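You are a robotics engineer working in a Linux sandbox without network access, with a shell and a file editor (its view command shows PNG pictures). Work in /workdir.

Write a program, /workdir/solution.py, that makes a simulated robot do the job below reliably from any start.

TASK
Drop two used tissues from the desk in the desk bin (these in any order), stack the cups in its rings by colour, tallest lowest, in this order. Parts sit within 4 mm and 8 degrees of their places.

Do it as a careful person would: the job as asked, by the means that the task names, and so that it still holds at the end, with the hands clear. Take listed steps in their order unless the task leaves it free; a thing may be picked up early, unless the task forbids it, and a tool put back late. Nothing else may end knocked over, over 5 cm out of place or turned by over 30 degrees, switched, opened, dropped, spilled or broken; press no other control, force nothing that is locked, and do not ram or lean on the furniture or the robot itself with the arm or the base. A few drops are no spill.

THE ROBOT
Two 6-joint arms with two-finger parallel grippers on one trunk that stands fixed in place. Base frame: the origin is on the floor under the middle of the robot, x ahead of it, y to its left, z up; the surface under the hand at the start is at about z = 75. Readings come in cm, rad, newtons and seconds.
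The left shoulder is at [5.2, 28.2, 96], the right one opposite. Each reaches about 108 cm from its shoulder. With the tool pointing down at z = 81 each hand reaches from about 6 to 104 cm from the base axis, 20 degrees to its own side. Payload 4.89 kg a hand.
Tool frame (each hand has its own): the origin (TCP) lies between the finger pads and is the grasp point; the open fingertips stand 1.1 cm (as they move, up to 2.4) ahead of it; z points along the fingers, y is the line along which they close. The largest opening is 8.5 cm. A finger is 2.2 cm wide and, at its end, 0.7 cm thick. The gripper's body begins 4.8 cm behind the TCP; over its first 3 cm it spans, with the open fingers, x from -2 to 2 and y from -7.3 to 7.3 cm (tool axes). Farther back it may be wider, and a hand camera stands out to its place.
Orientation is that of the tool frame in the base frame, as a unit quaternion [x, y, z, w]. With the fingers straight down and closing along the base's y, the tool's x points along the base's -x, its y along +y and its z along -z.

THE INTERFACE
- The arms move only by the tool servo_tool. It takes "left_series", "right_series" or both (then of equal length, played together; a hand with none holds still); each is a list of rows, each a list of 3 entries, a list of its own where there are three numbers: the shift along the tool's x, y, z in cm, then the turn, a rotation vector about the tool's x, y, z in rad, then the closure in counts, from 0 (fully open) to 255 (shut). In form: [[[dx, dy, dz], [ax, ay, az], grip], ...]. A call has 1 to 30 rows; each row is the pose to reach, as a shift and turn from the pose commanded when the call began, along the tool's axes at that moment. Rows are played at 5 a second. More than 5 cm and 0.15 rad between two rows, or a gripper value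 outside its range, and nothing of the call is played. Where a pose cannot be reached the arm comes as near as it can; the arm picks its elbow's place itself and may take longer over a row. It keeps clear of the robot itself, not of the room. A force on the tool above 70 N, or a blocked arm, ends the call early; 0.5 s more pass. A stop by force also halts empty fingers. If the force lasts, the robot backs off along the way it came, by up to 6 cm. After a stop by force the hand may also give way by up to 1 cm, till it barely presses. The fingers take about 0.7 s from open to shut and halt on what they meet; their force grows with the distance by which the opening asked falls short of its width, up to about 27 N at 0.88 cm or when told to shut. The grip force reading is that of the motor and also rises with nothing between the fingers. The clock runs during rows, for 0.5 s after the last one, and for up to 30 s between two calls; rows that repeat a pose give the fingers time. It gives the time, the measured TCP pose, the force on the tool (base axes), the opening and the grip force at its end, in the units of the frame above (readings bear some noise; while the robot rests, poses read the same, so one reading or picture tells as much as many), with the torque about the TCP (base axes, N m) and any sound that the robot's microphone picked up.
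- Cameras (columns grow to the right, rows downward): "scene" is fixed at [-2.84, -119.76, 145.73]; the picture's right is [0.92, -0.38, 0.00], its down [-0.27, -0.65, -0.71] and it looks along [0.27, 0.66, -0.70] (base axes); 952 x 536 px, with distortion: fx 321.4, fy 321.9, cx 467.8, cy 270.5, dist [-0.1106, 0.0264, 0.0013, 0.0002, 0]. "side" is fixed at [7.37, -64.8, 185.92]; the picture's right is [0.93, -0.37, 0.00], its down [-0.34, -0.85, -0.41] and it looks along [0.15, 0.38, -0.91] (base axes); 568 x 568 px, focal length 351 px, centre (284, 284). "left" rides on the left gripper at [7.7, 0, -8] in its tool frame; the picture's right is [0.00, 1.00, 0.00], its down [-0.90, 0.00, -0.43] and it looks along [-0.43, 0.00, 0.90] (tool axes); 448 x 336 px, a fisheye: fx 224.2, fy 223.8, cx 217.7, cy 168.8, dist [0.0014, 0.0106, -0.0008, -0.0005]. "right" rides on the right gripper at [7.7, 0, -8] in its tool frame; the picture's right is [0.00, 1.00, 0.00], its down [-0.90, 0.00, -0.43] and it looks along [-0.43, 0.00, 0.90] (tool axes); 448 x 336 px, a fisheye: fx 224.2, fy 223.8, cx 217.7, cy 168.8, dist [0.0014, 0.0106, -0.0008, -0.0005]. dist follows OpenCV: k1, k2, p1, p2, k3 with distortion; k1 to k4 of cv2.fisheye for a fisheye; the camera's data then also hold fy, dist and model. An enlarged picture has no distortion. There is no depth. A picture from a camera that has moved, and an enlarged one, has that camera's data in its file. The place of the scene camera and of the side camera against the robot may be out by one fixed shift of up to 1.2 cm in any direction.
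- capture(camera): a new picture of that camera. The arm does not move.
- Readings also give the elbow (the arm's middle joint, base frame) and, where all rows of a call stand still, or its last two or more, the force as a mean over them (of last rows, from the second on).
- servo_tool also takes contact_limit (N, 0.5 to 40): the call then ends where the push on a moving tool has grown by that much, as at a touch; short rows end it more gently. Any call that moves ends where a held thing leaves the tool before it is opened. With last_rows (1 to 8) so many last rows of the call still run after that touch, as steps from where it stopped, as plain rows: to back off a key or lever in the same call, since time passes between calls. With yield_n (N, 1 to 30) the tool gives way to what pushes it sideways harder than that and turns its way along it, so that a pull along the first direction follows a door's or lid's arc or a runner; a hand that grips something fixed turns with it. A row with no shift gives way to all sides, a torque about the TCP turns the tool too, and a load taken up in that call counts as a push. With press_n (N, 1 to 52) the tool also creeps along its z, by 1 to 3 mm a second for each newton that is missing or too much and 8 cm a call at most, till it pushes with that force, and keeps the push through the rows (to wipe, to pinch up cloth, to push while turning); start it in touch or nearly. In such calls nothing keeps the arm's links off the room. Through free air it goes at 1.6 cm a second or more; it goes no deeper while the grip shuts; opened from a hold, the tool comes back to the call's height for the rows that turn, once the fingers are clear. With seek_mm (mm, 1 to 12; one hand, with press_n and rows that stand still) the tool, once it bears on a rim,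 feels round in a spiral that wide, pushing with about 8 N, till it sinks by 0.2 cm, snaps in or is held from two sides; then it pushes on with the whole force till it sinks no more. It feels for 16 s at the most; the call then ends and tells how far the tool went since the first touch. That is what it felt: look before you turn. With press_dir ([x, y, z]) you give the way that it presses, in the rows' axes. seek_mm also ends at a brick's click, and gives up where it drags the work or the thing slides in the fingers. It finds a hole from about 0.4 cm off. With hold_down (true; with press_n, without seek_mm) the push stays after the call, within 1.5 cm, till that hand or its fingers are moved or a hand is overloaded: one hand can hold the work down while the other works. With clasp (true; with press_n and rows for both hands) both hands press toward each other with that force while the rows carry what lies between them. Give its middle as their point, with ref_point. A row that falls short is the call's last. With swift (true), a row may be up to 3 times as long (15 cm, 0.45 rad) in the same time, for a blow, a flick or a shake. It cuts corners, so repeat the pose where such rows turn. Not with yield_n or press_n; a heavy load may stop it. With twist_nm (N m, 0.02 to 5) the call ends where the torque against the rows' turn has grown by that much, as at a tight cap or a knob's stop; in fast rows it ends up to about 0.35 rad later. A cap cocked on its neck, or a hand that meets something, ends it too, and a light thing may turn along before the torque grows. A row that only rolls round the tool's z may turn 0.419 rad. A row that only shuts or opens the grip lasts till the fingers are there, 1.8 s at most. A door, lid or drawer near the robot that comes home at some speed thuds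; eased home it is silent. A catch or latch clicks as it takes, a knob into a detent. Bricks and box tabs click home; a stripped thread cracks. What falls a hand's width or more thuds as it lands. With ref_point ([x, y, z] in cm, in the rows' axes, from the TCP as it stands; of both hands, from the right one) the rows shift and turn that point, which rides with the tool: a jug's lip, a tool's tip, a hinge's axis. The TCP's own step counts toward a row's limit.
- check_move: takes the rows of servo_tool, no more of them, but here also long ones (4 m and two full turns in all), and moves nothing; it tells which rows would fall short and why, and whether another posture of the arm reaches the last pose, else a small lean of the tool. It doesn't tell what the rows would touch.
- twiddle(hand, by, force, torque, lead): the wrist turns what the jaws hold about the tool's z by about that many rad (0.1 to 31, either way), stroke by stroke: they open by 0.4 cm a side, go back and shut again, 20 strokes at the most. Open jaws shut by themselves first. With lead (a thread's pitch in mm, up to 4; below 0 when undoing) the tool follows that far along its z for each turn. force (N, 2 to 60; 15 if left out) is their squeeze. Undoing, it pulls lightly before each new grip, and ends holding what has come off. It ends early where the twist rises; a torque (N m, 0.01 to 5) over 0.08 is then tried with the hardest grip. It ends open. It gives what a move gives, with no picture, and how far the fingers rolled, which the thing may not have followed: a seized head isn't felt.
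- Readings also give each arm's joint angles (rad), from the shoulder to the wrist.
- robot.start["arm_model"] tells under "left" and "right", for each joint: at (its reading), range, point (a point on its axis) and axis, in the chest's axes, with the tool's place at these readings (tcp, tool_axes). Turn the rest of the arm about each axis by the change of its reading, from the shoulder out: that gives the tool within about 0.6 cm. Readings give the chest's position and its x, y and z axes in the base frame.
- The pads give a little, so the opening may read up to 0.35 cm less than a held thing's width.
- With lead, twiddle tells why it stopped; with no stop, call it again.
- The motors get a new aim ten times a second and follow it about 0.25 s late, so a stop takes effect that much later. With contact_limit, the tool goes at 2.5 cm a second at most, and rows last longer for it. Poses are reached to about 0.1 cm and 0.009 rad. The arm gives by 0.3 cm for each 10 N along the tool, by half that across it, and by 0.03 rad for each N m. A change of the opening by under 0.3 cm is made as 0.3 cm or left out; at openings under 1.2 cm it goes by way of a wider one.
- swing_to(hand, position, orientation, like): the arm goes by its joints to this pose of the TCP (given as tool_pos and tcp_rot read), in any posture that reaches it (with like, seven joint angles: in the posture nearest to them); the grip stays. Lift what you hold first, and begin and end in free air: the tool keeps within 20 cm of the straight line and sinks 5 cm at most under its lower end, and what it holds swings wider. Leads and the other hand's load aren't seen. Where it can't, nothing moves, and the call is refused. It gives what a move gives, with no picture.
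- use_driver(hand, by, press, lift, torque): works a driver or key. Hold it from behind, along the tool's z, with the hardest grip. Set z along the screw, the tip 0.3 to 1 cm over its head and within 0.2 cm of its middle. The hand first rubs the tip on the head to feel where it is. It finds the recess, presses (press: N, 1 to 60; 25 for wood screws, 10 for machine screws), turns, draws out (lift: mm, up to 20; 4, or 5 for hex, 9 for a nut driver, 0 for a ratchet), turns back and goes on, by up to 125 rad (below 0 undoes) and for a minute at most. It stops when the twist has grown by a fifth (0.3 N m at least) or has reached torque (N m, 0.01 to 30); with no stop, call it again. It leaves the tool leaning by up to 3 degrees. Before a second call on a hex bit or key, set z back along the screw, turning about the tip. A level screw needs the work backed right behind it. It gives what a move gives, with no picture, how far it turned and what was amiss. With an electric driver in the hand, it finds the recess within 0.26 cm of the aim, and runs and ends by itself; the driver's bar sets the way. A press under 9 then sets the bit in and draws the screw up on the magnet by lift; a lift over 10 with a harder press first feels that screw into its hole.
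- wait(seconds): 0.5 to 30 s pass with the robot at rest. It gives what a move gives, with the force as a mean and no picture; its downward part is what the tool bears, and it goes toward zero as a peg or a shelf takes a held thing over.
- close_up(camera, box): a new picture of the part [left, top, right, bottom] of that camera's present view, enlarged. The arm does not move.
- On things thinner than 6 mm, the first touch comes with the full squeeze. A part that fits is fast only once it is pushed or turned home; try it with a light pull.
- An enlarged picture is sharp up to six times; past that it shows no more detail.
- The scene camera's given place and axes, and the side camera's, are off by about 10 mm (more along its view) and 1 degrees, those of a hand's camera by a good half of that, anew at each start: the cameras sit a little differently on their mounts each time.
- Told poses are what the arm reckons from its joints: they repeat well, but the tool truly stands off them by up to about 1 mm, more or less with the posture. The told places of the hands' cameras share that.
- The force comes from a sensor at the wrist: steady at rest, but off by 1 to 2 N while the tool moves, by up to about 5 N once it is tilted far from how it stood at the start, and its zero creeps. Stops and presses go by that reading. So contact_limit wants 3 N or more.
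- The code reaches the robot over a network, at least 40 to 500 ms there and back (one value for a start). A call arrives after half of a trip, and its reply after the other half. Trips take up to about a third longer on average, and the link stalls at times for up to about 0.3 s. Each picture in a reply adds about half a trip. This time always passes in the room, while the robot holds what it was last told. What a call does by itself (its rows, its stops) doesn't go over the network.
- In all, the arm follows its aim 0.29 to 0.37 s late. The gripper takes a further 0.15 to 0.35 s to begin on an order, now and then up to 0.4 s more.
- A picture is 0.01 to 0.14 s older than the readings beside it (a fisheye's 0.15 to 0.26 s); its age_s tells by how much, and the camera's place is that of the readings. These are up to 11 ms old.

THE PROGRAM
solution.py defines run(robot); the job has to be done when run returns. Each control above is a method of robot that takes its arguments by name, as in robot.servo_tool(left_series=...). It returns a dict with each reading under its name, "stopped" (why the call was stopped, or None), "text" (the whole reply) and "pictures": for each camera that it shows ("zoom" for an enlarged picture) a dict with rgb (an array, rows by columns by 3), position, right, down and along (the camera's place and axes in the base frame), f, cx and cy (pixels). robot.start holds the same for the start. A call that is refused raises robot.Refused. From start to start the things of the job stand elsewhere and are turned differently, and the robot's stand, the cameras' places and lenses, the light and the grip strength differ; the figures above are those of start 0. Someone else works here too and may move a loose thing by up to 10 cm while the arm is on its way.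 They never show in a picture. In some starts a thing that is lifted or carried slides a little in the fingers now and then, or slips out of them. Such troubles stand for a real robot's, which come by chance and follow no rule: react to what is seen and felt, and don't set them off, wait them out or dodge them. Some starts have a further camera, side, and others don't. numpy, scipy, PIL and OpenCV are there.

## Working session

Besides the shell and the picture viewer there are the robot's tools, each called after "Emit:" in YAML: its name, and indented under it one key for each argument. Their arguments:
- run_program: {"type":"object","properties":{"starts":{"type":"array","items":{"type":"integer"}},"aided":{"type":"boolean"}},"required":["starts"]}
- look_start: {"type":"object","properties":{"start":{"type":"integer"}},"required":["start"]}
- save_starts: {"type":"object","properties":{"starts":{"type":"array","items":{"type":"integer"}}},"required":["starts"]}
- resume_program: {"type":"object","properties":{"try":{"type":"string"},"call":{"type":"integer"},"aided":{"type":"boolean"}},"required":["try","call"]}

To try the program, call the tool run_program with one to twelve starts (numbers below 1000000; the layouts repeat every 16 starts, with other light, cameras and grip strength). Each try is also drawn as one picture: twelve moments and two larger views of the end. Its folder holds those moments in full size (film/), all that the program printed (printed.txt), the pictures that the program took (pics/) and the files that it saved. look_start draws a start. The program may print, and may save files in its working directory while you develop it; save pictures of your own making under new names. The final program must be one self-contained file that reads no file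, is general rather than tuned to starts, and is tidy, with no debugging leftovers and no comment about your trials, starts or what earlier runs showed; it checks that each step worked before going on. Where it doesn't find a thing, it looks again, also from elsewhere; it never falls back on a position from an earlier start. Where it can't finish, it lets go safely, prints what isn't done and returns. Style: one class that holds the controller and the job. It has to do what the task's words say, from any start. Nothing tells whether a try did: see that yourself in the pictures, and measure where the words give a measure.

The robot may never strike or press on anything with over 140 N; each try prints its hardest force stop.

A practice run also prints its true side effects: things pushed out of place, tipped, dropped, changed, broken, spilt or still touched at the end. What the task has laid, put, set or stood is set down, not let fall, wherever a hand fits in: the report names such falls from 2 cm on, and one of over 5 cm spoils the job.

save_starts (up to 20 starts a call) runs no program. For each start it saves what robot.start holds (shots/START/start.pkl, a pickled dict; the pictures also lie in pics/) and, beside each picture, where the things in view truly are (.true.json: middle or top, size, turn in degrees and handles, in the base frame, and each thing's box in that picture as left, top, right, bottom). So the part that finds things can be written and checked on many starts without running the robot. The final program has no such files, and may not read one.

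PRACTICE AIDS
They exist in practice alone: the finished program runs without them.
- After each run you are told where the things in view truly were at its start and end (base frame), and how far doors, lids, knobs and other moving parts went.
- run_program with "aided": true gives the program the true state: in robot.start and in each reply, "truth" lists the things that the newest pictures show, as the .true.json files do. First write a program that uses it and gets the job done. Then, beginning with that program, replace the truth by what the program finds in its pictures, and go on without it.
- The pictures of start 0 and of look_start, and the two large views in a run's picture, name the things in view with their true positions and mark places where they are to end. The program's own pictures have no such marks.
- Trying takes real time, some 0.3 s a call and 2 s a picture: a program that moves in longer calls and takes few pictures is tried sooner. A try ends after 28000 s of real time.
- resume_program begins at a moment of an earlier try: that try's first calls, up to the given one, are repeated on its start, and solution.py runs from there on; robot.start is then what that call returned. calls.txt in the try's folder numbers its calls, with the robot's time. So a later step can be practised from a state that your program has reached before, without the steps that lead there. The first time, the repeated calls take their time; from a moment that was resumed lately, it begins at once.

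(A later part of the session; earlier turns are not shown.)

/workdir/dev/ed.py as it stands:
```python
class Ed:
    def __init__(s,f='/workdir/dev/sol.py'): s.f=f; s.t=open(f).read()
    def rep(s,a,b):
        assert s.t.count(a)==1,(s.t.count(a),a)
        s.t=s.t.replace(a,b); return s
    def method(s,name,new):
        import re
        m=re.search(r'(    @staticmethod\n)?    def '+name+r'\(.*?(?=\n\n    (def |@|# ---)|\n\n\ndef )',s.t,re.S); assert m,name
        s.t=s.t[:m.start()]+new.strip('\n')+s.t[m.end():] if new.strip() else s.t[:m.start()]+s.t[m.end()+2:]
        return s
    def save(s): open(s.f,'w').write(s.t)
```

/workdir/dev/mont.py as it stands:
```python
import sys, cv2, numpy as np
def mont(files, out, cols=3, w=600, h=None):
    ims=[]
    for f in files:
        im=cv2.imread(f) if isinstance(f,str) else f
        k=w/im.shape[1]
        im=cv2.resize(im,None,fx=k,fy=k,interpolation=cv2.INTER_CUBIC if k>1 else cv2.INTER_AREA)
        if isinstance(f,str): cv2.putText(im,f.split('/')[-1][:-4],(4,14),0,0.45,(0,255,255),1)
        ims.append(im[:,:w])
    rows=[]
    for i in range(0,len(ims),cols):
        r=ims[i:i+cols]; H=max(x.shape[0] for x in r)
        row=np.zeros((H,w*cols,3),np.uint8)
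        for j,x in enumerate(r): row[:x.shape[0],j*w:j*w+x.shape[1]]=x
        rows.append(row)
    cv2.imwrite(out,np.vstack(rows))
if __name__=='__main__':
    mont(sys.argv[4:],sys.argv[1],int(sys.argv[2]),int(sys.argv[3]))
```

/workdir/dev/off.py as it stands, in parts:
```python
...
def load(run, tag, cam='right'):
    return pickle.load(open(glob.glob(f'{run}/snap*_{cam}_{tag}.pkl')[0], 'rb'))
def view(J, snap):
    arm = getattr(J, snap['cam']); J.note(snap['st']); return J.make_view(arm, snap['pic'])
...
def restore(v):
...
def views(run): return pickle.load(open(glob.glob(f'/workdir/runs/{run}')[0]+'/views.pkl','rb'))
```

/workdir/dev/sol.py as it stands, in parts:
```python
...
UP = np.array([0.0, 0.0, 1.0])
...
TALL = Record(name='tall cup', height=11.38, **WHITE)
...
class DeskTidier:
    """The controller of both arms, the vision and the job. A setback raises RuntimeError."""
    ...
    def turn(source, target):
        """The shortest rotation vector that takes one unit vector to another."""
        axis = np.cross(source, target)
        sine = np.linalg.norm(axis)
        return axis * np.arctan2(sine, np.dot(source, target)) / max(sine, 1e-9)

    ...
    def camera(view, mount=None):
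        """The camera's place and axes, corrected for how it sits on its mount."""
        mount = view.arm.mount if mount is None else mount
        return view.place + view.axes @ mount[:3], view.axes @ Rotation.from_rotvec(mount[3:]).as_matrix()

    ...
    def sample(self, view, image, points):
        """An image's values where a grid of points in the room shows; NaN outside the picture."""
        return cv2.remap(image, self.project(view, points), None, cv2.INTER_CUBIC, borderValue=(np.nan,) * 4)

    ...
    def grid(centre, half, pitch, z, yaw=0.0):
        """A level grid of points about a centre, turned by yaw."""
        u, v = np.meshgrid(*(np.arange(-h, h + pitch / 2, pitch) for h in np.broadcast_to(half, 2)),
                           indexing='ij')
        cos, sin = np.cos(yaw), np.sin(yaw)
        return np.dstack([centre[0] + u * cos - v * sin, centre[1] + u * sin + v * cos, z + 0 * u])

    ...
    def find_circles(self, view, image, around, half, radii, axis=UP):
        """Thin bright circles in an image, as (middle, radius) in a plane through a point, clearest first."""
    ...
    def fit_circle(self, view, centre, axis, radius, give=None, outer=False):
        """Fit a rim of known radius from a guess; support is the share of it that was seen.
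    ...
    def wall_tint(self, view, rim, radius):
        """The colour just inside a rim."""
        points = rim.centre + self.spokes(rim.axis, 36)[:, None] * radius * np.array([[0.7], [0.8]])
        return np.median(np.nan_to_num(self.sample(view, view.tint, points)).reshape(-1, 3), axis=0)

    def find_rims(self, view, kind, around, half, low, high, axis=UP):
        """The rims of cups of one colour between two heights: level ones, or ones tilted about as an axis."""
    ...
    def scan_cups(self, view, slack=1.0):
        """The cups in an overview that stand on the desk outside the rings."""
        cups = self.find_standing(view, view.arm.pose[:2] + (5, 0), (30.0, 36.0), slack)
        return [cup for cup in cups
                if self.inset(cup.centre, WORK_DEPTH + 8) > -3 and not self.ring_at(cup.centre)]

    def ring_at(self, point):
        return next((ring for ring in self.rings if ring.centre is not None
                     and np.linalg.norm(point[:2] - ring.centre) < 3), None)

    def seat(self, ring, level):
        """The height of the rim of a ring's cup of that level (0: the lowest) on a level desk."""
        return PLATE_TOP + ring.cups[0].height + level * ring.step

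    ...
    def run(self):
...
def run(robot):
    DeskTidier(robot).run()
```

```bash
cd /workdir; cat dev/off.py; sed -n 345,640p dev/sol.py; ls runs/051_start239/pics | head -40
```

```text
import sys; sys.path.insert(0,'/workdir/dev')
import pickle, glob, json, time, numpy as np, cv2
import sol
from sol import *
from mont import mont
class Fake:
    Refused=KeyError
    def __init__(s, st): s.start = st
def load(run, tag, cam='right'):
    return pickle.load(open(glob.glob(f'{run}/snap*_{cam}_{tag}.pkl')[0], 'rb'))
def view(J, snap):
    arm = getattr(J, snap['cam']); J.note(snap['st']); return J.make_view(arm, snap['pic'])
np.set_printoptions(suppress=True,linewidth=200,precision=2)
ST=pickle.load(open('/workdir/shots/0/start.pkl','rb'))
def restore(v):
    J=DeskTidier(Fake(ST)); arm=getattr(J,v['cam']); arm.pose=v['pose'].copy(); arm.axes=v['axes']; arm.mount=v['mount']; arm.wood=v['wood']
    J.held=v['held'] and Record(**vars(v['held'])); J.bin=v['bin']; (J.front,J.left.edge,J.right.edge)=v['desk'] if isinstance(v['desk'],tuple) else (None,)*3; J.rings=v['rings']; J.cups=v.get('cups',[])
    K={k.name:k for k in (TALL,SHORT,COFFEE)}
    for r,R in zip(J.rings,RINGS):
        r.cups=R['cups']
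        if not hasattr(r,'blocked'): r.blocked=False
        if not hasattr(r,'rims'): r.rims=[r.rim.centre] if r.rim else []
    for c in J.cups+[J.held]*bool(J.held): c.kind=K[c.kind.name]
    return J,J.make_view(arm,v['pic'])
def pix(J,view,P):
    place,axes=J.camera(view); l=(np.asarray(P)-place)@axes; r=np.hypot(l[...,0],l[...,1])+1e-9; a=np.arctan2(r,l[...,2])
    return view.middle+view.focal*l[...,:2]*(a*np.polyval([*view.lens[::-1],1],a*a)/r)[...,None]
def draw(J,view,sets,k=3,box=None):
    im=cv2.resize(view.rgb[...,::-1].astype(np.uint8),None,fx=k,fy=k,interpolation=cv2.INTER_CUBIC)
    for P,col in sets:
        for p in pix(J,view,P).reshape(-1,2): cv2.circle(im,tuple(int(round(x)) for x in (p+.5)*k-.5),1,col,-1)
    return im if box is None else im[box[1]*k:box[3]*k,box[0]*k:box[2]*k]
def views(run): return pickle.load(open(glob.glob(f'/workdir/runs/{run}')[0]+'/views.pkl','rb'))
        return cv2.remap(image, self.project(view, points), None, cv2.INTER_CUBIC, borderValue=(np.nan,) * 4)

    @staticmethod
    def grid(centre, half, pitch, z, yaw=0.0):
        """A level grid of points about a centre, turned by yaw."""
        u, v = np.meshgrid(*(np.arange(-h, h + pitch / 2, pitch) for h in np.broadcast_to(half, 2)),
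                           indexing='ij')
        cos, sin = np.cos(yaw), np.sin(yaw)
        return np.dstack([centre[0] + u * cos - v * sin, centre[1] + u * sin + v * cos, z + 0 * u])

    def at_level(self, view, point, z):
        """Where the camera's ray through a point meets the height z."""
        place = self.camera(view)[0]
        return place + (point - place) * (z - place[2]) / (point[2] - place[2])

    # ------------------------------------------------------------------ the desk and the bin

    def wood_tint(self, view):
        """The colour of the desk: the reddest of the colours that cover much of the view."""
        tints = self.sample(view, view.tint, self.grid(view.arm.pose, (20, 45), 1.0, DESK))
        tints = tints[tints[..., 2] > 3.4][:, :2]
        edges = np.arange(-0.2, 0.6, 0.01)
        counts = cv2.GaussianBlur(np.histogram2d(*tints.T, bins=edges)[0], (0, 0), 2)
        peaks = (counts == cv2.dilate(counts, np.ones((7, 7)))) & (counts > 0.2 * counts.max())
        mode = edges[np.argwhere(peaks)[-1]] + 0.005
        return np.median(tints[np.linalg.norm(tints - mode, axis=1) < 0.04], axis=0)

    @staticmethod
    def is_wood(tint):
        return (abs(tint[..., 0]) < 0.055) & (abs(tint[..., 1]) < 0.09) & (tint[..., 2] > 3.3)

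    @staticmethod
    def is_tissue(tint):
        return (np.linalg.norm(tint[..., :2] - TISSUE_TINT, axis=-1) < 0.075) & (tint[..., 2] > 3.9)

    @staticmethod
    def is_cup(tint, kind):
        if kind.colour == 'brown':
            return (tint[..., 0] > 0.1) & (tint[..., 2] > 2.7)
        return (abs(tint[..., :2] - WHITE_TINT) < 0.08).all(axis=-1) & (tint[..., 2] > 3.7)

    @staticmethod
    def is_box(tint):
        return (abs(tint[..., :2] - BOX_TINT) < (0.06, 0.12)).all(axis=-1)

    @staticmethod
    def is_plate(tint):
        return (tint[..., 0] < -0.25) & (tint[..., 1] > -0.2)

    def map_desk(self, view):
        """Find where the wood ends in front and on the side of the view's arm. Tells whether it does."""
        arm = view.arm
        points = self.grid(arm.pose, (30, 45), 0.5, DESK)[:, ::arm.side]
        wood = self.is_wood(self.sample(view, view.tint, points))
        starts = (wood[2:] & ~wood[:-2])[:55, 40:120].mean(1)
        row = starts.argmax() + 1
        ends = (wood[:, :-2] & ~wood[:, 2:])[row + 2:row + 62, 105:].mean(0)
        if starts.max() < 0.3 or ends.max() < 0.3:
            return False
        self.front, arm.edge = points[row, 0, 0], points[0, 106 + ends.argmax(), 1]
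        return True

    def overview(self, arm, vantage):
        """A view of the desk from high over a place, or from near it till the desk's edges are known."""
        for shift in ((0, 0), (8, -6 * arm.side), (0, -12 * arm.side)):
            self.travel(arm, np.r_[np.add(vantage, shift), OVERVIEW, 0, 0, 0])
            view = self.look(arm)
            if arm.edge is not None or self.map_desk(view):
                return view
            arm.wood = None
        raise RuntimeError("the desk's edges are not to be seen")

    def inset(self, point, depth=WORK_DEPTH):
        """How far a point lies inside the part of the desk that reaches that deep from its front edge."""
        sides = [arm.side * (arm.edge - point[1]) for arm in (self.left, self.right) if arm.edge is not None]
        return min(point[0] - self.front, self.front + depth - point[0], *sides)

    def on_bin(self, points):
        """Points of the bin's frame (middle of the box, x toward the rings) in the base frame."""
        cos, sin = np.cos(self.bin.yaw), np.sin(self.bin.yaw)
        return self.bin.centre + np.asarray(points) @ [[cos, sin], [-sin, cos]]

    def find_box(self, view, around, half):
        """The square top of the bin's box: its middle and its yaw up to quarter turns, or None."""
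        image = np.dstack([view.tint * np.float32([3, 2, 1]), self.is_box(view.tint).astype(np.float32)])
        pitch, best = 0.4, Record(score=0.3, centre=None)
        reach = round(BOX_HALF / pitch)
        for yaw in np.radians(np.arange(0, 90, 2)):
            points = self.grid(around, half + BOX_HALF, pitch, BOX_TOP, yaw)
            flat = self.sample(view, image, points)
            slopes = [np.nan_to_num(np.linalg.norm(np.gradient(flat[..., :3], axis=k), axis=2) / 0.08)
                      .clip(0, 1) for k in (0, 1)]
            sides = [np.roll(cv2.blur(slopes[k] - slopes[1 - k], size), shift, k)
                     for k, size in enumerate(((43, 3), (3, 43))) for shift in (reach, -reach)]
            filled = cv2.blur(np.nan_to_num(flat[..., 3]), (47, 47))
            score = (np.mean(sides, 0) + np.min(sides, 0)) / 2 * np.minimum(filled / 0.25, 1)
            peak = np.unravel_index(score.argmax(), score.shape)
            if score[peak] > best.score:
                best = Record(score=score[peak], centre=points[peak][:2], yaw=yaw)
        return None if best.centre is None else best

    def find_bin(self, arm, vantages):
        """Find the box, then look from above it for the side with the green plate and the rings."""
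        for vantage in vantages:
            box = self.find_box(self.overview(arm, vantage), vantage, 42.0)
            if box is None:
                continue
            self.travel(arm, self.overhead(box.centre, OVERVIEW, 0.0))
            view = self.look(arm)
            box = self.find_box(view, box.centre, 12.0)
            if box is None:
                continue
            yaws = box.yaw + QUARTERS
            strips = [self.grid(box.centre + 16.5 * np.array([np.cos(yaw), np.sin(yaw)]), (3, 9.5), 0.4,
                                PLATE_TOP, yaw) for yaw in yaws]
            green = [self.is_plate(self.sample(view, view.tint, strip)).mean() for strip in strips]
            if max(green) > 0.12 or self.bin:
                likely = green if max(green) > 0.12 else np.cos(yaws - self.bin.yaw)
                self.place_bin(box.centre, yaws[np.argmax(likely)])
                return
        raise RuntimeError('the desk bin is not to be seen')

    def place_bin(self, centre, yaw):
        self.bin = Record(centre=centre, yaw=yaw)
        for ring in self.rings:
            ring.centre = self.on_bin([RING_OUT, ring.side])

    # ------------------------------------------------------------------ rims and rings

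    def find_circles(self, view, image, around, half, radii, axis=UP):
        """Thin bright circles in an image, as (middle, radius) in a plane through a point, clearest first."""
        pitch = 0.16
        offsets = self.grid((0, 0), np.add(half, 5.0), pitch, 0.0)
        points = around + offsets @ Rotation.from_rotvec(self.turn(UP, axis)).as_matrix().T
        flat = cv2.GaussianBlur(np.log(self.sample(view, image, points).clip(0) + 20), (0, 0), 1.0)
        xx, yy, xy = (np.nan_to_num(cv2.Sobel(flat, -1, *order)) for order in ((2, 0), (0, 2), (1, 1)))
        ridge = ((np.hypot((xx - yy) / 2, xy) - (xx + yy) / 2) / 0.08).clip(0, 1)
        across = np.arctan2(-xy, (yy - xx) / 2)
        u, v = np.meshgrid(*[np.arange(-32, 33) * pitch] * 2)
        scores = []
        for radius in radii:
            band = np.exp(-0.5 * ((np.hypot(u, v) - radius) / 0.13) ** 2)
            scores.append(sum(cv2.filter2D(ridge * wave(across), -1,
                                           band * wave(2 * np.arctan2(v, u)) / band.sum())
                              for wave in (np.cos, np.sin)))
        scores = np.array(scores) * (abs(offsets[..., :2]) <= half).all(axis=2)
        peaks = (scores == maximum_filter(scores, (7, 15, 15))) & (scores > 0.35)
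        return [(points[i, j], radii[k]) for k, i, j in np.argwhere(peaks)[np.argsort(-scores[peaks])[:16]]]

    def spokes(self, axis, count):
        """Unit vectors all round an axis."""
        angles = np.arange(count) * 2 * np.pi / count
        level = np.stack([np.cos(angles), np.sin(angles), 0 * angles], 1)
        return Rotation.from_rotvec(self.turn(UP, axis)).apply(level)

    def trace(self, view, image, centre, axis, radius, window, outer):
        """Points of a bright bead near a circle: along its middle, or along its outer edge."""
        pitch, flank = 0.04, 12 if outer else 8
        radii = radius + np.arange(-window - flank * pitch, window + flank * pitch, pitch)
        spokes = self.spokes(axis, 216)
        values = self.sample(view, image, centre + spokes[:, None] * radii[:, None])
        values = gaussian_filter1d(values.reshape(72, 3, -1).mean(1), 1.0)
        seen = np.isfinite(values).all(1)
        values, spokes = values[seen], spokes[1::3][seen]
        crest = values[:, flank:-flank]
        height = (crest - np.maximum(values[:, :-2 * flank], values[:, 2 * flank:])) / (crest + 10)
        offset = np.arange(len(radii)) - flank - height.argmax(1)[:, None]
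        slope, lines, edges = np.gradient(values, axis=1), np.arange(len(values)), []
        for sign in (-1,) if outer else (1, -1):
            near = (sign * offset <= 0) & (abs(offset) <= flank)
            k = np.where(near, sign * slope, -np.inf).argmax(1).clip(1, len(radii) - 2)
            a, b, c = (sign * slope[lines, k + j] for j in (-1, 0, 1))
            edges.append(radii[k] + pitch * (0.5 * (a - c) / np.minimum(a - 2 * b + c, -1e-9)).clip(-1, 1))
        return (centre + spokes * np.mean(edges, 0)[:, None])[height.max(1) > 0.04]

    def fit_circle(self, view, centre, axis, radius, give=None, outer=False):
        """Fit a rim of known radius from a guess; support is the share of it that was seen.

        With give, the rim may be tilted, and is bent in by that much along the line of the fingers.
        """
        tilts, dent = give is not None, give or 0.0
        image = view.rgb[..., 0].copy() if outer else view.rgb[..., 1:].mean(2)
        place = self.camera(view)[0]
        for window in (0.55, 0.3, 0.25):
            bead = radius - 0.2 * outer - dent / 2
            rays = self.trace(view, image, centre, axis, bead, window, outer) - place
            if len(rays) < 25:
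                return None
            sideways = self.spokes(axis, 4)[:2]

            def unpack(x):
                normal = axis + x[3:] @ sideways if tilts else axis
                return centre + x[:3], normal / np.linalg.norm(normal)

            def misses(x):
                middle, normal = unpack(x)
                hits = place - middle + rays * ((middle - place) @ normal / (rays @ normal))[:, None]
                bent = radius - dent * (hits @ view.arm.axes[:, 1] / radius) ** 2
                return np.linalg.norm(hits, axis=1) - bent

            fit = least_squares(misses, np.zeros(5 if tilts else 3), loss='cauchy', f_scale=window / 6,
                                max_nfev=20)
            centre, axis = unpack(fit.x)
        return Record(centre=centre, axis=axis, support=np.sum(abs(fit.fun) < 0.09) / 72)

    def best_rim(self, view, guesses, radius, give):
        """The best supported of the tilted rims that lie near guesses of (centre, axis), or None."""
        best = Record(support=0.45, centre=None)
        for centre, axis in guesses:
            rim = self.fit_circle(view, centre, axis, radius, give)
            if (rim and rim.support > best.support + 0.03 and np.linalg.norm(rim.centre - centre) < 1.5
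                    and rim.axis @ axis > 0.95):
                best = rim
                if best.support > 0.9:
                    break
        return None if best.centre is None else best

    def wall_tint(self, view, rim, radius):
        """The colour just inside a rim."""
        points = rim.centre + self.spokes(rim.axis, 36)[:, None] * radius * np.array([[0.7], [0.8]])
        return np.median(np.nan_to_num(self.sample(view, view.tint, points)).reshape(-1, 3), axis=0)

    def find_rims(self, view, kind, around, half, low, high, axis=UP):
        """The rims of cups of one colour between two heights: level ones, or ones tilted about as an axis."""
        place, z = self.camera(view)[0], (low + high) / 2
        small, large = (kind.radius * (place[2] - z) / (place[2] - end) for end in (low, high))
        rims = []
        for middle, radius in self.find_circles(view, view.rgb[..., 1:].mean(2), np.r_[around[:2], z], half,
                                                np.arange(small, min(large, 4.7) + 0.06, 0.12), axis):
            guess = place + (middle - place) * kind.radius / radius
            rim = self.fit_circle(view, guess, axis, kind.radius, None if axis is UP else 0.0)
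            if rim is None or rim.support < 0.6 or not low < rim.centre[2] < high:
                continue
            redness = self.wall_tint(view, rim, kind.radius)[0]
            fresh = all(np.linalg.norm((rim.centre - other.centre)[:2]) > 3 for other in rims)
            if fresh and (redness > 0.08 if kind.colour == 'brown' else -0.25 < redness < 0.03):
                rims.append(rim)
        return rims

    def find_standing(self, view, around, half, slack=1.0):
        """The cups that stand on the desk; slack is how far out their rims' heights may seem."""
        cups = []
        for kinds in ((TALL, SHORT), (COFFEE,)):
            low, high = DESK + kinds[-1].height - slack, DESK + kinds[0].height + slack
            for cup in self.find_rims(view, kinds[0], around, half, low, high):
                cup.kind = min(kinds, key=lambda kind: abs(cup.centre[2] - DESK - kind.height))
                cup.fallen = False
                cups.append(cup)
        return cups

    def calibrate(self):
        """Work out how the right camera sits on its mount, from cups seen in several postures."""
        arm = self.right
        for vantage in self.vantages(CUP_VANTAGE):
            cups = self.scan_cups(self.overview(arm, vantage), 2.5)
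            if len(cups) >= 3:
                break
        else:
            raise RuntimeError('too few cups are to be seen')
        middle = np.mean([cup.centre[:2] for cup in cups], axis=0)
        views = []
        for dx, dy, z, yaw in ((0, -12, 114, 0), (0, -4, 102, 1.2), (3, 0, 98, 0), (0, 4, 102, -1.2),
                               (0, 18, 114, 0)):
            self.travel(arm, np.r_[middle + (dx, dy), z, yaw, 0, 0])
            views.append(self.look(arm))
        for slack in (2.5, 1.2):
            self.adjust_mount(views, [self.find_standing(view, middle, 25.0, slack) for view in views])
        self.calibrated = True

    def adjust_mount(self, views, sightings):
        """Fit the mount and the cups' places to the directions in which the cups were seen."""
        marks, seen = [], []
        for view, cups in zip(views, sightings):
            place, axes = self.camera(view)
            for cup in cups:
                same = [k for k, mark in enumerate(marks) if mark.kind.colour == cup.kind.colour
                        and np.linalg.norm((mark.centre - cup.centre)[:2]) < 4]
                seen.append((view, same[0] if same else len(marks), (cup.centre - place) @ axes))
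                marks += [] if same else [cup]
        if len(seen) - len(marks) < 8:
            raise RuntimeError('the cups were not seen from enough places')
        brown = [mark.kind is COFFEE for mark in marks]

        def misses(x):
            centres, errors = x[6:].reshape(-1, 3), [x[:3] / 0.7, x[3:6] / 0.012]
            for view, k, local in seen:
                place, axes = self.camera(view, x[:6])
                miss = (centres[k] - place) @ axes - local
                ray = local / np.linalg.norm(local)
                errors.append((miss - 0.9 * (miss @ ray) * ray) / 0.06)
            return np.concatenate(errors + [(centres[brown, 2] - DESK - COFFEE.height) / 0.03])

        x = np.r_[self.right.mount, np.ravel([mark.centre for mark in marks])]
        for loss in ('soft_l1', 'cauchy'):
            fit = least_squares(misses, x, loss=loss, f_scale=2.0, x_scale='jac', max_nfev=60)
            x = fit.x
000_left.json
000_left.png
000_right.json
000_right.png
000_scene.json
000_scene.png
000_side.json
000_side.png
004_left.json
004_left.png
006_left.json
006_left.png
009_left.json
009_left.png
015_left.json
015_left.png
018_left.json
018_left.png
024_left.json
024_left.png
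027_left.json
027_left.png
029_left.json
029_left.png
038_left.json
038_left.png
044_left.json
044_left.png
047_left.json
047_left.png
053_left.json
053_left.png
056_left.json
056_left.png
058_left.json
058_left.png
067_left.json
067_left.png
071_right.json
071_right.png
```

```bash
cd /workdir; cat > dev/t12.py <<'E'
import sys; sys.path.insert(0,'/workdir/dev')
from off import *
V=views('051_start239')
ims=[]
for v in V:
    if v['n'] in (122,127,134,167,192,621):
        J,w=restore(v)
        print(v['n'],v['by'],v['pose'].round(2),[(t['name'],t['centre'],t['tilt'],t['yaw']) for t in v['truth'] if 'cup' in t['name'] and t['centre'][0]>37 and abs(t['centre'][1])<4])
        r=J.rings[0]
        if v['n']!=122:
            place=J.camera(w)[0]; low,high=J.seat(r,0)-1,J.seat(r,len(r.rims))+3.5; z=(low+high)/2; kind=TALL
            small, large = (kind.radius * (place[2] - z) / (place[2] - end) for end in (low, high))
            print('  rims',r.rims,low,high,small,large)
            for middle, radius in J.find_circles(w, w.rgb[..., 1:].mean(2), np.r_[r.centre, z], 2.5, np.arange(small, min(large, 4.7) + 0.06, 0.12)):
                guess = place + (middle - place) * kind.radius / radius
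                rim = J.fit_circle(w, guess, UP, kind.radius)
                print('   ',middle,radius,guess,rim and (rim.centre,rim.support,J.wall_tint(w,rim,kind.radius)))
        ims.append(cv2.resize(w.rgb[...,::-1].astype(np.uint8),None,fx=1.3,fy=1.3))
cv2.imwrite('dev/o.png',np.vstack([np.hstack(ims[:3]),np.hstack(ims[3:6])]))
E
python3 dev/t12.py
```

```text
122 ['set_down'] [39.78  0.92 89.29 -0.05  0.05  0.  ] [('tall used paper cup', [39.9, 0.9, 81.6], 1, 58.0), ('short used paper cup', [39.9, 1.0, 85.5], 1, 144.0)]
127 ['inspect'] [ 47.52   0.47 100.05  -0.05  -0.     0.  ] [('tall used paper cup', [39.9, 0.9, 81.6], 0, 58.0), ('short used paper cup', [39.9, 0.9, 85.4], 1, 144.0)]
  rims [array([39.78,  0.98, 87.23])] 86.17999999999999 93.33 3.0516437433932064 4.698181933137297
    [39.86  1.03 89.75] 3.0516437433932064 [39.66  1.07 86.18] None
134 ['inspect'] [ 47.54   0.9  100.03   0.01  -0.    -0.  ] [('tall used paper cup', [39.9, 0.9, 81.6], 0, 58.0), ('short used paper cup', [39.9, 0.9, 85.4], 1, 144.0)]
  rims [array([39.78,  0.98, 87.23])] 86.17999999999999 93.33 3.052859819668673 4.695302456725778
    [39.86  1.03 89.75] 3.052859819668673 [39.65  1.06 86.18] None
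167 ['inspect'] [ 47.65   0.84 100.05   0.01  -0.    -0.  ] [('tall used paper cup', [39.9, 0.9, 81.6], 0, 58.0), ('short used paper cup', [39.9, 0.9, 85.4], 1, 144.0)]
  rims [] 86.17999999999999 90.67999999999999 3.2920045631816826 4.223432156447891
    [39.86  1.03 88.43] 3.2920045631816826 [39.73  1.05 86.18] None
    [39.7   1.03 88.43] 4.012004563181684 [39.8   1.02 89.84] (array([39.83,  0.98, 90.15]), np.float64(0.8194444444444444), array([-0.11, -0.05,  4.72], dtype=float32))
192 ['inspect'] [47.53  1.31 99.98  0.06 -0.   -0.  ] [('tall used paper cup', [40.0, 0.8, 81.6], 0, 56.0), ('short used paper cup', [39.9, 0.9, 85.7], 1, 152.0)]
  rims [array([39.83,  0.98, 90.15])] 86.17999999999999 93.33 3.050663929989857 4.700506219528819
    [39.86  1.03 89.75] 3.050663929989857 [39.65  1.05 86.18] None
621 ['inspect'] [ 47.61   0.55 100.02  -0.04  -0.     0.  ] [('tall used paper cup', [39.8, 0.8, 81.6], 0, 147.0), ('short used paper cup', [39.8, 0.7, 85.4], 1, -81.0)]
  rims [array([39.73,  0.96, 87.21])] 86.17999999999999 93.33 3.051321024516651 4.698947059240087
    [39.86  0.87 89.75] 3.051321024516651 [39.64  0.87 86.18] None
```

View /workdir/dev/o.png

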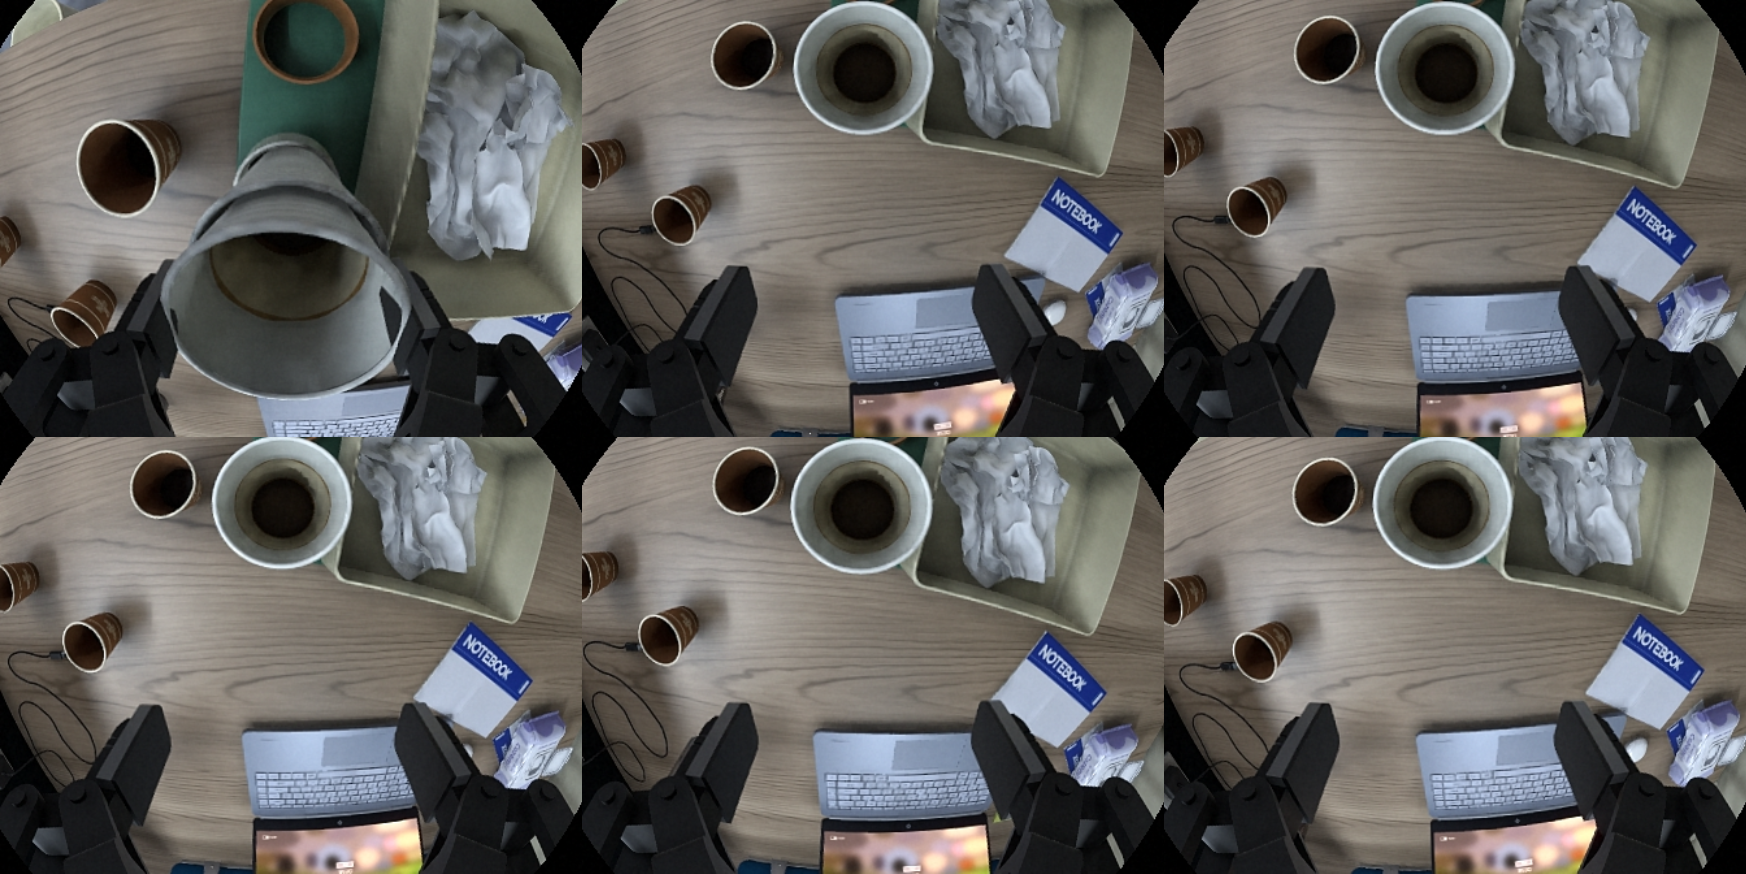

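```bash
cd /workdir; cat > dev/t13.py <<'E'
import sys; sys.path.insert(0,'/workdir/dev')
from off import *
from multiprocessing import Pool
def scores(self, view, image, around, half, radii, axis=UP):
        pitch = 0.16
        offsets = self.grid((0, 0), np.add(half, 5.0), pitch, 0.0)
        points = around + offsets @ Rotation.from_rotvec(self.turn(UP, axis)).as_matrix().T
        flat = cv2.GaussianBlur(np.log(self.sample(view, image, points).clip(0) + 20), (0, 0), 1.0)
        xx, yy, xy = (np.nan_to_num(cv2.Sobel(flat, -1, *order)) for order in ((2, 0), (0, 2), (1, 1)))
        ridge = ((np.hypot((xx - yy) / 2, xy) - (xx + yy) / 2) / 0.08).clip(0, 1)
        across = np.arctan2(-xy, (yy - xx) / 2)
        u, v = np.meshgrid(*[np.arange(-32, 33) * pitch] * 2)
        scores = []
        for radius in radii:
            band = np.exp(-0.5 * ((np.hypot(u, v) - radius) / 0.13) ** 2)
            scores.append(sum(cv2.filter2D(ridge * wave(across), -1, band * wave(2 * np.arctan2(v, u)) / band.sum()) for wave in (np.cos, np.sin)))
        return np.array(scores) * (abs(offsets[..., :2]) <= half).all(axis=2)
def one(run):
    out=[]
    try: V=pickle.load(open(run+'/views.pkl','rb'))
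    except Exception: return out
    for v in V:
        if v['by']!=['inspect']: continue
        J,w=restore(v); place=J.camera(w)[0]
        r=min(J.rings,key=lambda r:np.linalg.norm(r.centre-place[:2])); kind=r.cups[0]
        T=[t for t in v['truth'] if 'cup' in t['name'] and np.linalg.norm(np.array(t['centre'][:2])-r.centre)<1.5 and t['tilt']<5]
        if not T: continue
        H=lambda t: 11.38 if 'tall' in t['name'] else 9.48 if 'short' in t['name'] else 5.88
        zt=max(t['centre'][2]+H(t)/2-.06 for t in T)
        low,high=J.seat(r,0)-1,J.seat(r,len(r.rims))+3.5; z=(low+high)/2
        small, large = (kind.radius * (place[2] - z) / (place[2] - end) for end in (low, high))
        radii=np.arange(small, min(large, 4.7) + 0.06, 0.12)
        S=scores(J,w,w.rgb[...,1:].mean(2),np.r_[r.centre,z],2.5,radii).max((1,2))
        rt=kind.radius*(place[2]-z)/(place[2]-zt); k=np.argmin(abs(radii-rt))
        rims=J.find_rims(w,kind,r.centre,2.5,low,high)
        out.append((run[-12:],v['n'],r.colour,len(T),S[max(k-1,0):k+2].max(),S.max(),[(round(x.centre[2]-zt,2),round(x.support,2)) for x in rims],S.round(2)))
    return out
if __name__=='__main__':
    R=[r for p in sys.argv[1:] for r in sorted(glob.glob(f'/workdir/runs/{p}_start*'))]
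    O=sum(Pool(4).map(one,R),[])
    for col in ('white','brown'):
        for n in (1,2,3):
            o=[x for x in O if x[2]==col and x[3]==n]
            if o: print(col,n,len(o),'score pct',np.percentile([x[4] for x in o],[0,2,10,50]).round(2),'support',np.percentile([x[6][0][1] if x[6] else 0 for x in o],[0,2,10,50]).round(2),'none',sum(not x[6] for x in o))
    for x in sorted(O,key=lambda x:x[4])[:14]: print(x)
E
ls runs | cut -c1-3 | sort | uniq -c | tail -22 | tr '\n' ' '; nproc; python3 dev/t13.py 041 042 043 045 046 047 048 049 050 051 | sed 's/np.float[0-9]*//g'
```

```text
      1 025       1 026       1 027       8 028       6 029       1 030       1 031       1 032       1 033       1 034       6 035       6 036       1 037       1 038       1 039       1 040       5 041       5 042       8 043      10 044      10 050       8 051 2
white 1 65 score pct [0.73 0.77 0.83 0.85] support [0.93 0.94 0.99 1.  ] none 0
white 2 149 score pct [0.63 0.66 0.78 0.83] support [0.   0.   0.97 1.  ] none 8
brown 1 40 score pct [0.71 0.73 0.79 0.84] support [1. 1. 1. 1.] none 0
brown 2 61 score pct [0.73 0.76 0.8  0.85] support [0.96 0.97 1.   1.  ] none 0
brown 3 86 score pct [0.75 0.77 0.8  0.85] support [0.93 0.95 1.   1.  ] none 0
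('051_start239', 621, 'white', 2, (0.6339437), (0.68994474), [], array([0.69, 0.63, 0.67, 0.59, 0.51, 0.63, 0.62, 0.38, 0.31, 0.3 , 0.32, 0.32, 0.28, 0.29, 0.28], dtype=float32))
('051_start239', 628, 'white', 2, (0.6368329), (0.692533), [], array([0.69, 0.64, 0.68, 0.6 , 0.5 , 0.64, 0.63, 0.39, 0.32, 0.3 , 0.3 , 0.32, 0.29, 0.28, 0.27], dtype=float32))
('051_start239', 167, 'white', 2, (0.652497), (0.7225429), [((0.07), (0.82))], array([0.72, 0.59, 0.66, 0.61, 0.55, 0.58, 0.65, 0.55, 0.32], dtype=float32))
('051_start239', 127, 'white', 2, (0.65618455), (0.7628526), [], array([0.76, 0.61, 0.69, 0.66, 0.57, 0.66, 0.62, 0.4 , 0.32, 0.32, 0.32, 0.32, 0.31, 0.3 , 0.25], dtype=float32))
('051_start239', 134, 'white', 2, (0.6609677), (0.7805345), [], array([0.78, 0.63, 0.7 , 0.67, 0.58, 0.66, 0.62, 0.4 , 0.32, 0.33, 0.34, 0.32, 0.3 , 0.31, 0.29], dtype=float32))
('051_start239', 266, 'white', 2, (0.66872156), (0.7106312), [], array([0.71, 0.66, 0.69, 0.63, 0.6 , 0.67, 0.53, 0.33, 0.32, 0.31, 0.31, 0.32, 0.29, 0.29, 0.29], dtype=float32))
('051_start239', 259, 'white', 2, (0.67346203), (0.7142183), [], array([0.71, 0.66, 0.68, 0.64, 0.6 , 0.67, 0.54, 0.33, 0.31, 0.29, 0.31, 0.32, 0.3 , 0.29, 0.29], dtype=float32))
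('051_start239', 234, 'white', 2, (0.6746428), (0.8628211), [((-0.03), (0.86))], array([0.86, 0.66, 0.61, 0.65, 0.62, 0.51, 0.67, 0.67, 0.43], dtype=float32))
('051_start239', 199, 'white', 2, (0.6786743), (0.80013925), [], array([0.8 , 0.62, 0.64, 0.69, 0.61, 0.6 , 0.68, 0.56, 0.31, 0.32, 0.33, 0.33, 0.3 , 0.3 , 0.29], dtype=float32))
('051_start239', 192, 'white', 2, (0.68597895), (0.81997764), [], array([0.82, 0.65, 0.66, 0.7 , 0.62, 0.61, 0.69, 0.55, 0.3 , 0.32, 0.34, 0.33, 0.29, 0.29, 0.31], dtype=float32))
('051_start268', 156, 'brown', 1, (0.70740974), (0.70740974), [((-0.0), (1.0))], array([0.69, 0.71, 0.38, 0.34, 0.32, 0.3 ], dtype=float32))
('051_start239', 550, 'white', 1, (0.7254628), (0.7254628), [((-0.01), (1.0))], array([0.7 , 0.73, 0.52, 0.38, 0.37, 0.32, 0.29, 0.28, 0.27], dtype=float32))
('051_start268', 208, 'brown', 2, (0.7298657), (0.7298657), [((0.01), (1.0))], array([0.52, 0.46, 0.71, 0.73, 0.41, 0.31, 0.34, 0.37, 0.38, 0.32, 0.29, 0.32], dtype=float32))
('051_start254', 184, 'brown', 1, (0.7409084), (0.7409084), [((0.04), (1.0))], array([0.7 , 0.74, 0.45, 0.32, 0.3 , 0.29], dtype=float32))
```

```bash
cd /workdir; cp dev/sol.py dev/sol_051.py; cat > /tmp/e.py <<'E'
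import sys; sys.path.insert(0,'/workdir/dev')
from ed import Ed
e=Ed()
e.rep("maximum_filter(scores, (7, 15, 15))","maximum_filter(scores, (3, 15, 15))")
e.rep("np.argwhere(peaks)[np.argsort(-scores[peaks])[:16]]]","np.argwhere(peaks)[np.argsort(-scores[peaks])[:24]]]")
e.method('find_rims','''    def find_rims(self, view, kind, around, half, low, high, axis=UP):
        """The rims of cups of one colour between two heights: level ones, or ones tilted about as an axis."""
        place, z = self.camera(view)[0], (low + high) / 2
        small, large = (kind.radius * (place[2] - z) / (place[2] - end) for end in (low, high))
        circles = self.find_circles(view, view.rgb[..., 1:].mean(2), np.r_[around[:2], z], half,
                                    np.arange(small, min(large, 4.7) + 0.06, 0.12), axis)
        fits = [self.fit_circle(view, place + (middle - place) * kind.radius / radius, axis, kind.radius,
                                None if axis is UP else 0.0) for middle, radius in circles]
        rims = []
        for rim in sorted(filter(None, fits), key=lambda rim: -rim.support):
            if rim.support < 0.6 or not low < rim.centre[2] < high:
                continue
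            redness = self.wall_tint(view, rim, kind.radius)[0]
            fresh = all(np.linalg.norm((rim.centre - other.centre)[:2]) > 3 for other in rims)
            if fresh and (redness > 0.08 if kind.colour == 'brown' else -0.25 < redness < 0.03):
                rims.append(rim)
        return rims
''')
e.save()
E
python3 /tmp/e.py; diff dev/sol.py dev/sol_051.py | head -50
cat > dev/t14.py <<'E'
import sys; sys.path.insert(0,'/workdir/dev')
from off import *
import sol_051
from multiprocessing import Pool
H=lambda t: 11.38 if 'tall' in t['name'] else 9.48 if 'short' in t['name'] else 5.88
def one(run):
    out=[]
    try: V=pickle.load(open(run+'/views.pkl','rb'))
    except Exception: return out
    for v in V:
        if v['cam']!='right' or v['by'] not in (['inspect'],['overview'],['calibrate']): continue
        try: J,w=restore(v)
        except Exception: continue
        place=J.camera(w)[0]
        O=sol_051.DeskTidier.__new__(sol_051.DeskTidier); O.__dict__=J.__dict__
        res=[]
        if v['by']==['inspect']:
            r=min(J.rings,key=lambda r:np.linalg.norm(r.centre-place[:2])); kind=r.cups[0]
            T=[t for t in v['truth'] if 'cup' in t['name'] and np.linalg.norm(np.array(t['centre'][:2])-r.centre)<2.5]
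            if any(t['tilt']>5 for t in T): continue
            zt=max([t['centre'][2]+H(t)/2-.06 for t in T],default=None)
            for X in (O,J):
                t0=time.process_time(); rims=X.find_rims(w,kind,r.centre,2.5,J.seat(r,0)-1,J.seat(r,len(r.rims))+3.5)
                res.append((int(zt is not None and not rims), int(bool(rims) and (zt is None or abs(max(x.centre[2] for x in rims)-zt)>.3)), time.process_time()-t0))
        elif v['by']==['overview'] and J.front is not None and J.right.edge is not None and J.right.mount.any():
            T=[t for t in v['truth'] if 'cup' in t['name'] and t['tilt']<5 and abs(t['centre'][2]-H(t)/2-75.2)<.5 and (abs(np.array(t['centre'][:2])-v['pose'][:2]-(5,0))<(28,34)).all() and not J.ring_at(np.array(t['centre']))]
            for X in (O,J):
                t0=time.process_time(); cups=X.scan_cups(w)
                ok=lambda c,t: np.linalg.norm(c.centre[:2]-t['centre'][:2])<1 and abs(c.kind.height-H(t))<.1
                res.append((sum(not any(ok(c,t) for c in cups) for t in T), sum(not any(ok(c,t) for t in v['truth'] if 'cup' in t['name']) for c in cups), time.process_time()-t0))
        else: continue
        out.append((run[-12:],v['n'],v['by'][0],res))
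    return out
if __name__=='__main__':
    R=[r for p in sys.argv[1:] for r in sorted(glob.glob(f'/workdir/runs/{p}_start*'))]
    O=sum(Pool(2).map(one,R),[])
    for by in ('inspect','overview'):
        o=np.array([x[3] for x in O if x[2]==by]); print(by,len(o),'old miss,false,time',o[:,0].sum(0),'new',o[:,1].sum(0))
    for x in O:
        if x[3][0][:2]!=x[3][1][:2] or x[3][1][1]: print(x[:3],x[3][0][:2],x[3][1][:2])
E
time python3 dev/t14.py 041 042 043 050 051
```

```text
491,492c491,492
<         peaks = (scores == maximum_filter(scores, (3, 15, 15))) & (scores > 0.35)
<         return [(points[i, j], radii[k]) for k, i, j in np.argwhere(peaks)[np.argsort(-scores[peaks])[:24]]]
---
>         peaks = (scores == maximum_filter(scores, (7, 15, 15))) & (scores > 0.35)
>         return [(points[i, j], radii[k]) for k, i, j in np.argwhere(peaks)[np.argsort(-scores[peaks])[:16]]]
571,574d570
<         circles = self.find_circles(view, view.rgb[..., 1:].mean(2), np.r_[around[:2], z], half,
<                                     np.arange(small, min(large, 4.7) + 0.06, 0.12), axis)
<         fits = [self.fit_circle(view, place + (middle - place) * kind.radius / radius, axis, kind.radius,
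<                                 None if axis is UP else 0.0) for middle, radius in circles]
576,577c572,576
<         for rim in sorted(filter(None, fits), key=lambda rim: -rim.support):
<             if rim.support < 0.6 or not low < rim.centre[2] < high:
---
>         for middle, radius in self.find_circles(view, view.rgb[..., 1:].mean(2), np.r_[around[:2], z], half,
>                                                 np.arange(small, min(large, 4.7) + 0.06, 0.12), axis):
>             guess = place + (middle - place) * kind.radius / radius
>             rim = self.fit_circle(view, guess, axis, kind.radius, None if axis is UP else 0.0)
>             if rim is None or rim.support < 0.6 or not low < rim.centre[2] < high:
inspect 607 old miss,false,time [ 8.    4.   24.11] new [ 0.    4.   28.53]
overview 538 old miss,false,time [ 86.     0.   186.45] new [ 86.     0.   188.84]
('/042_start57', 494, 'inspect') (0, 1) (0, 1)
('/042_start57', 550, 'inspect') (0, 1) (0, 1)
('/042_start57', 607, 'inspect') (0, 1) (0, 1)
('/042_start57', 663, 'inspect') (0, 1) (0, 1)
('051_start239', 127, 'inspect') (1, 0) (0, 0)
('051_start239', 134, 'inspect') (1, 0) (0, 0)
('051_start239', 192, 'inspect') (1, 0) (0, 0)
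('051_start239', 199, 'inspect') (1, 0) (0, 0)
('051_start239', 259, 'inspect') (1, 0) (0, 0)
('051_start239', 266, 'inspect') (1, 0) (0, 0)
('051_start239', 621, 'inspect') (1, 0) (0, 0)
('051_start239', 628, 'inspect') (1, 0) (0, 0)
real	3m45.995s
user	7m14.774s
sys	0m10.359s
```

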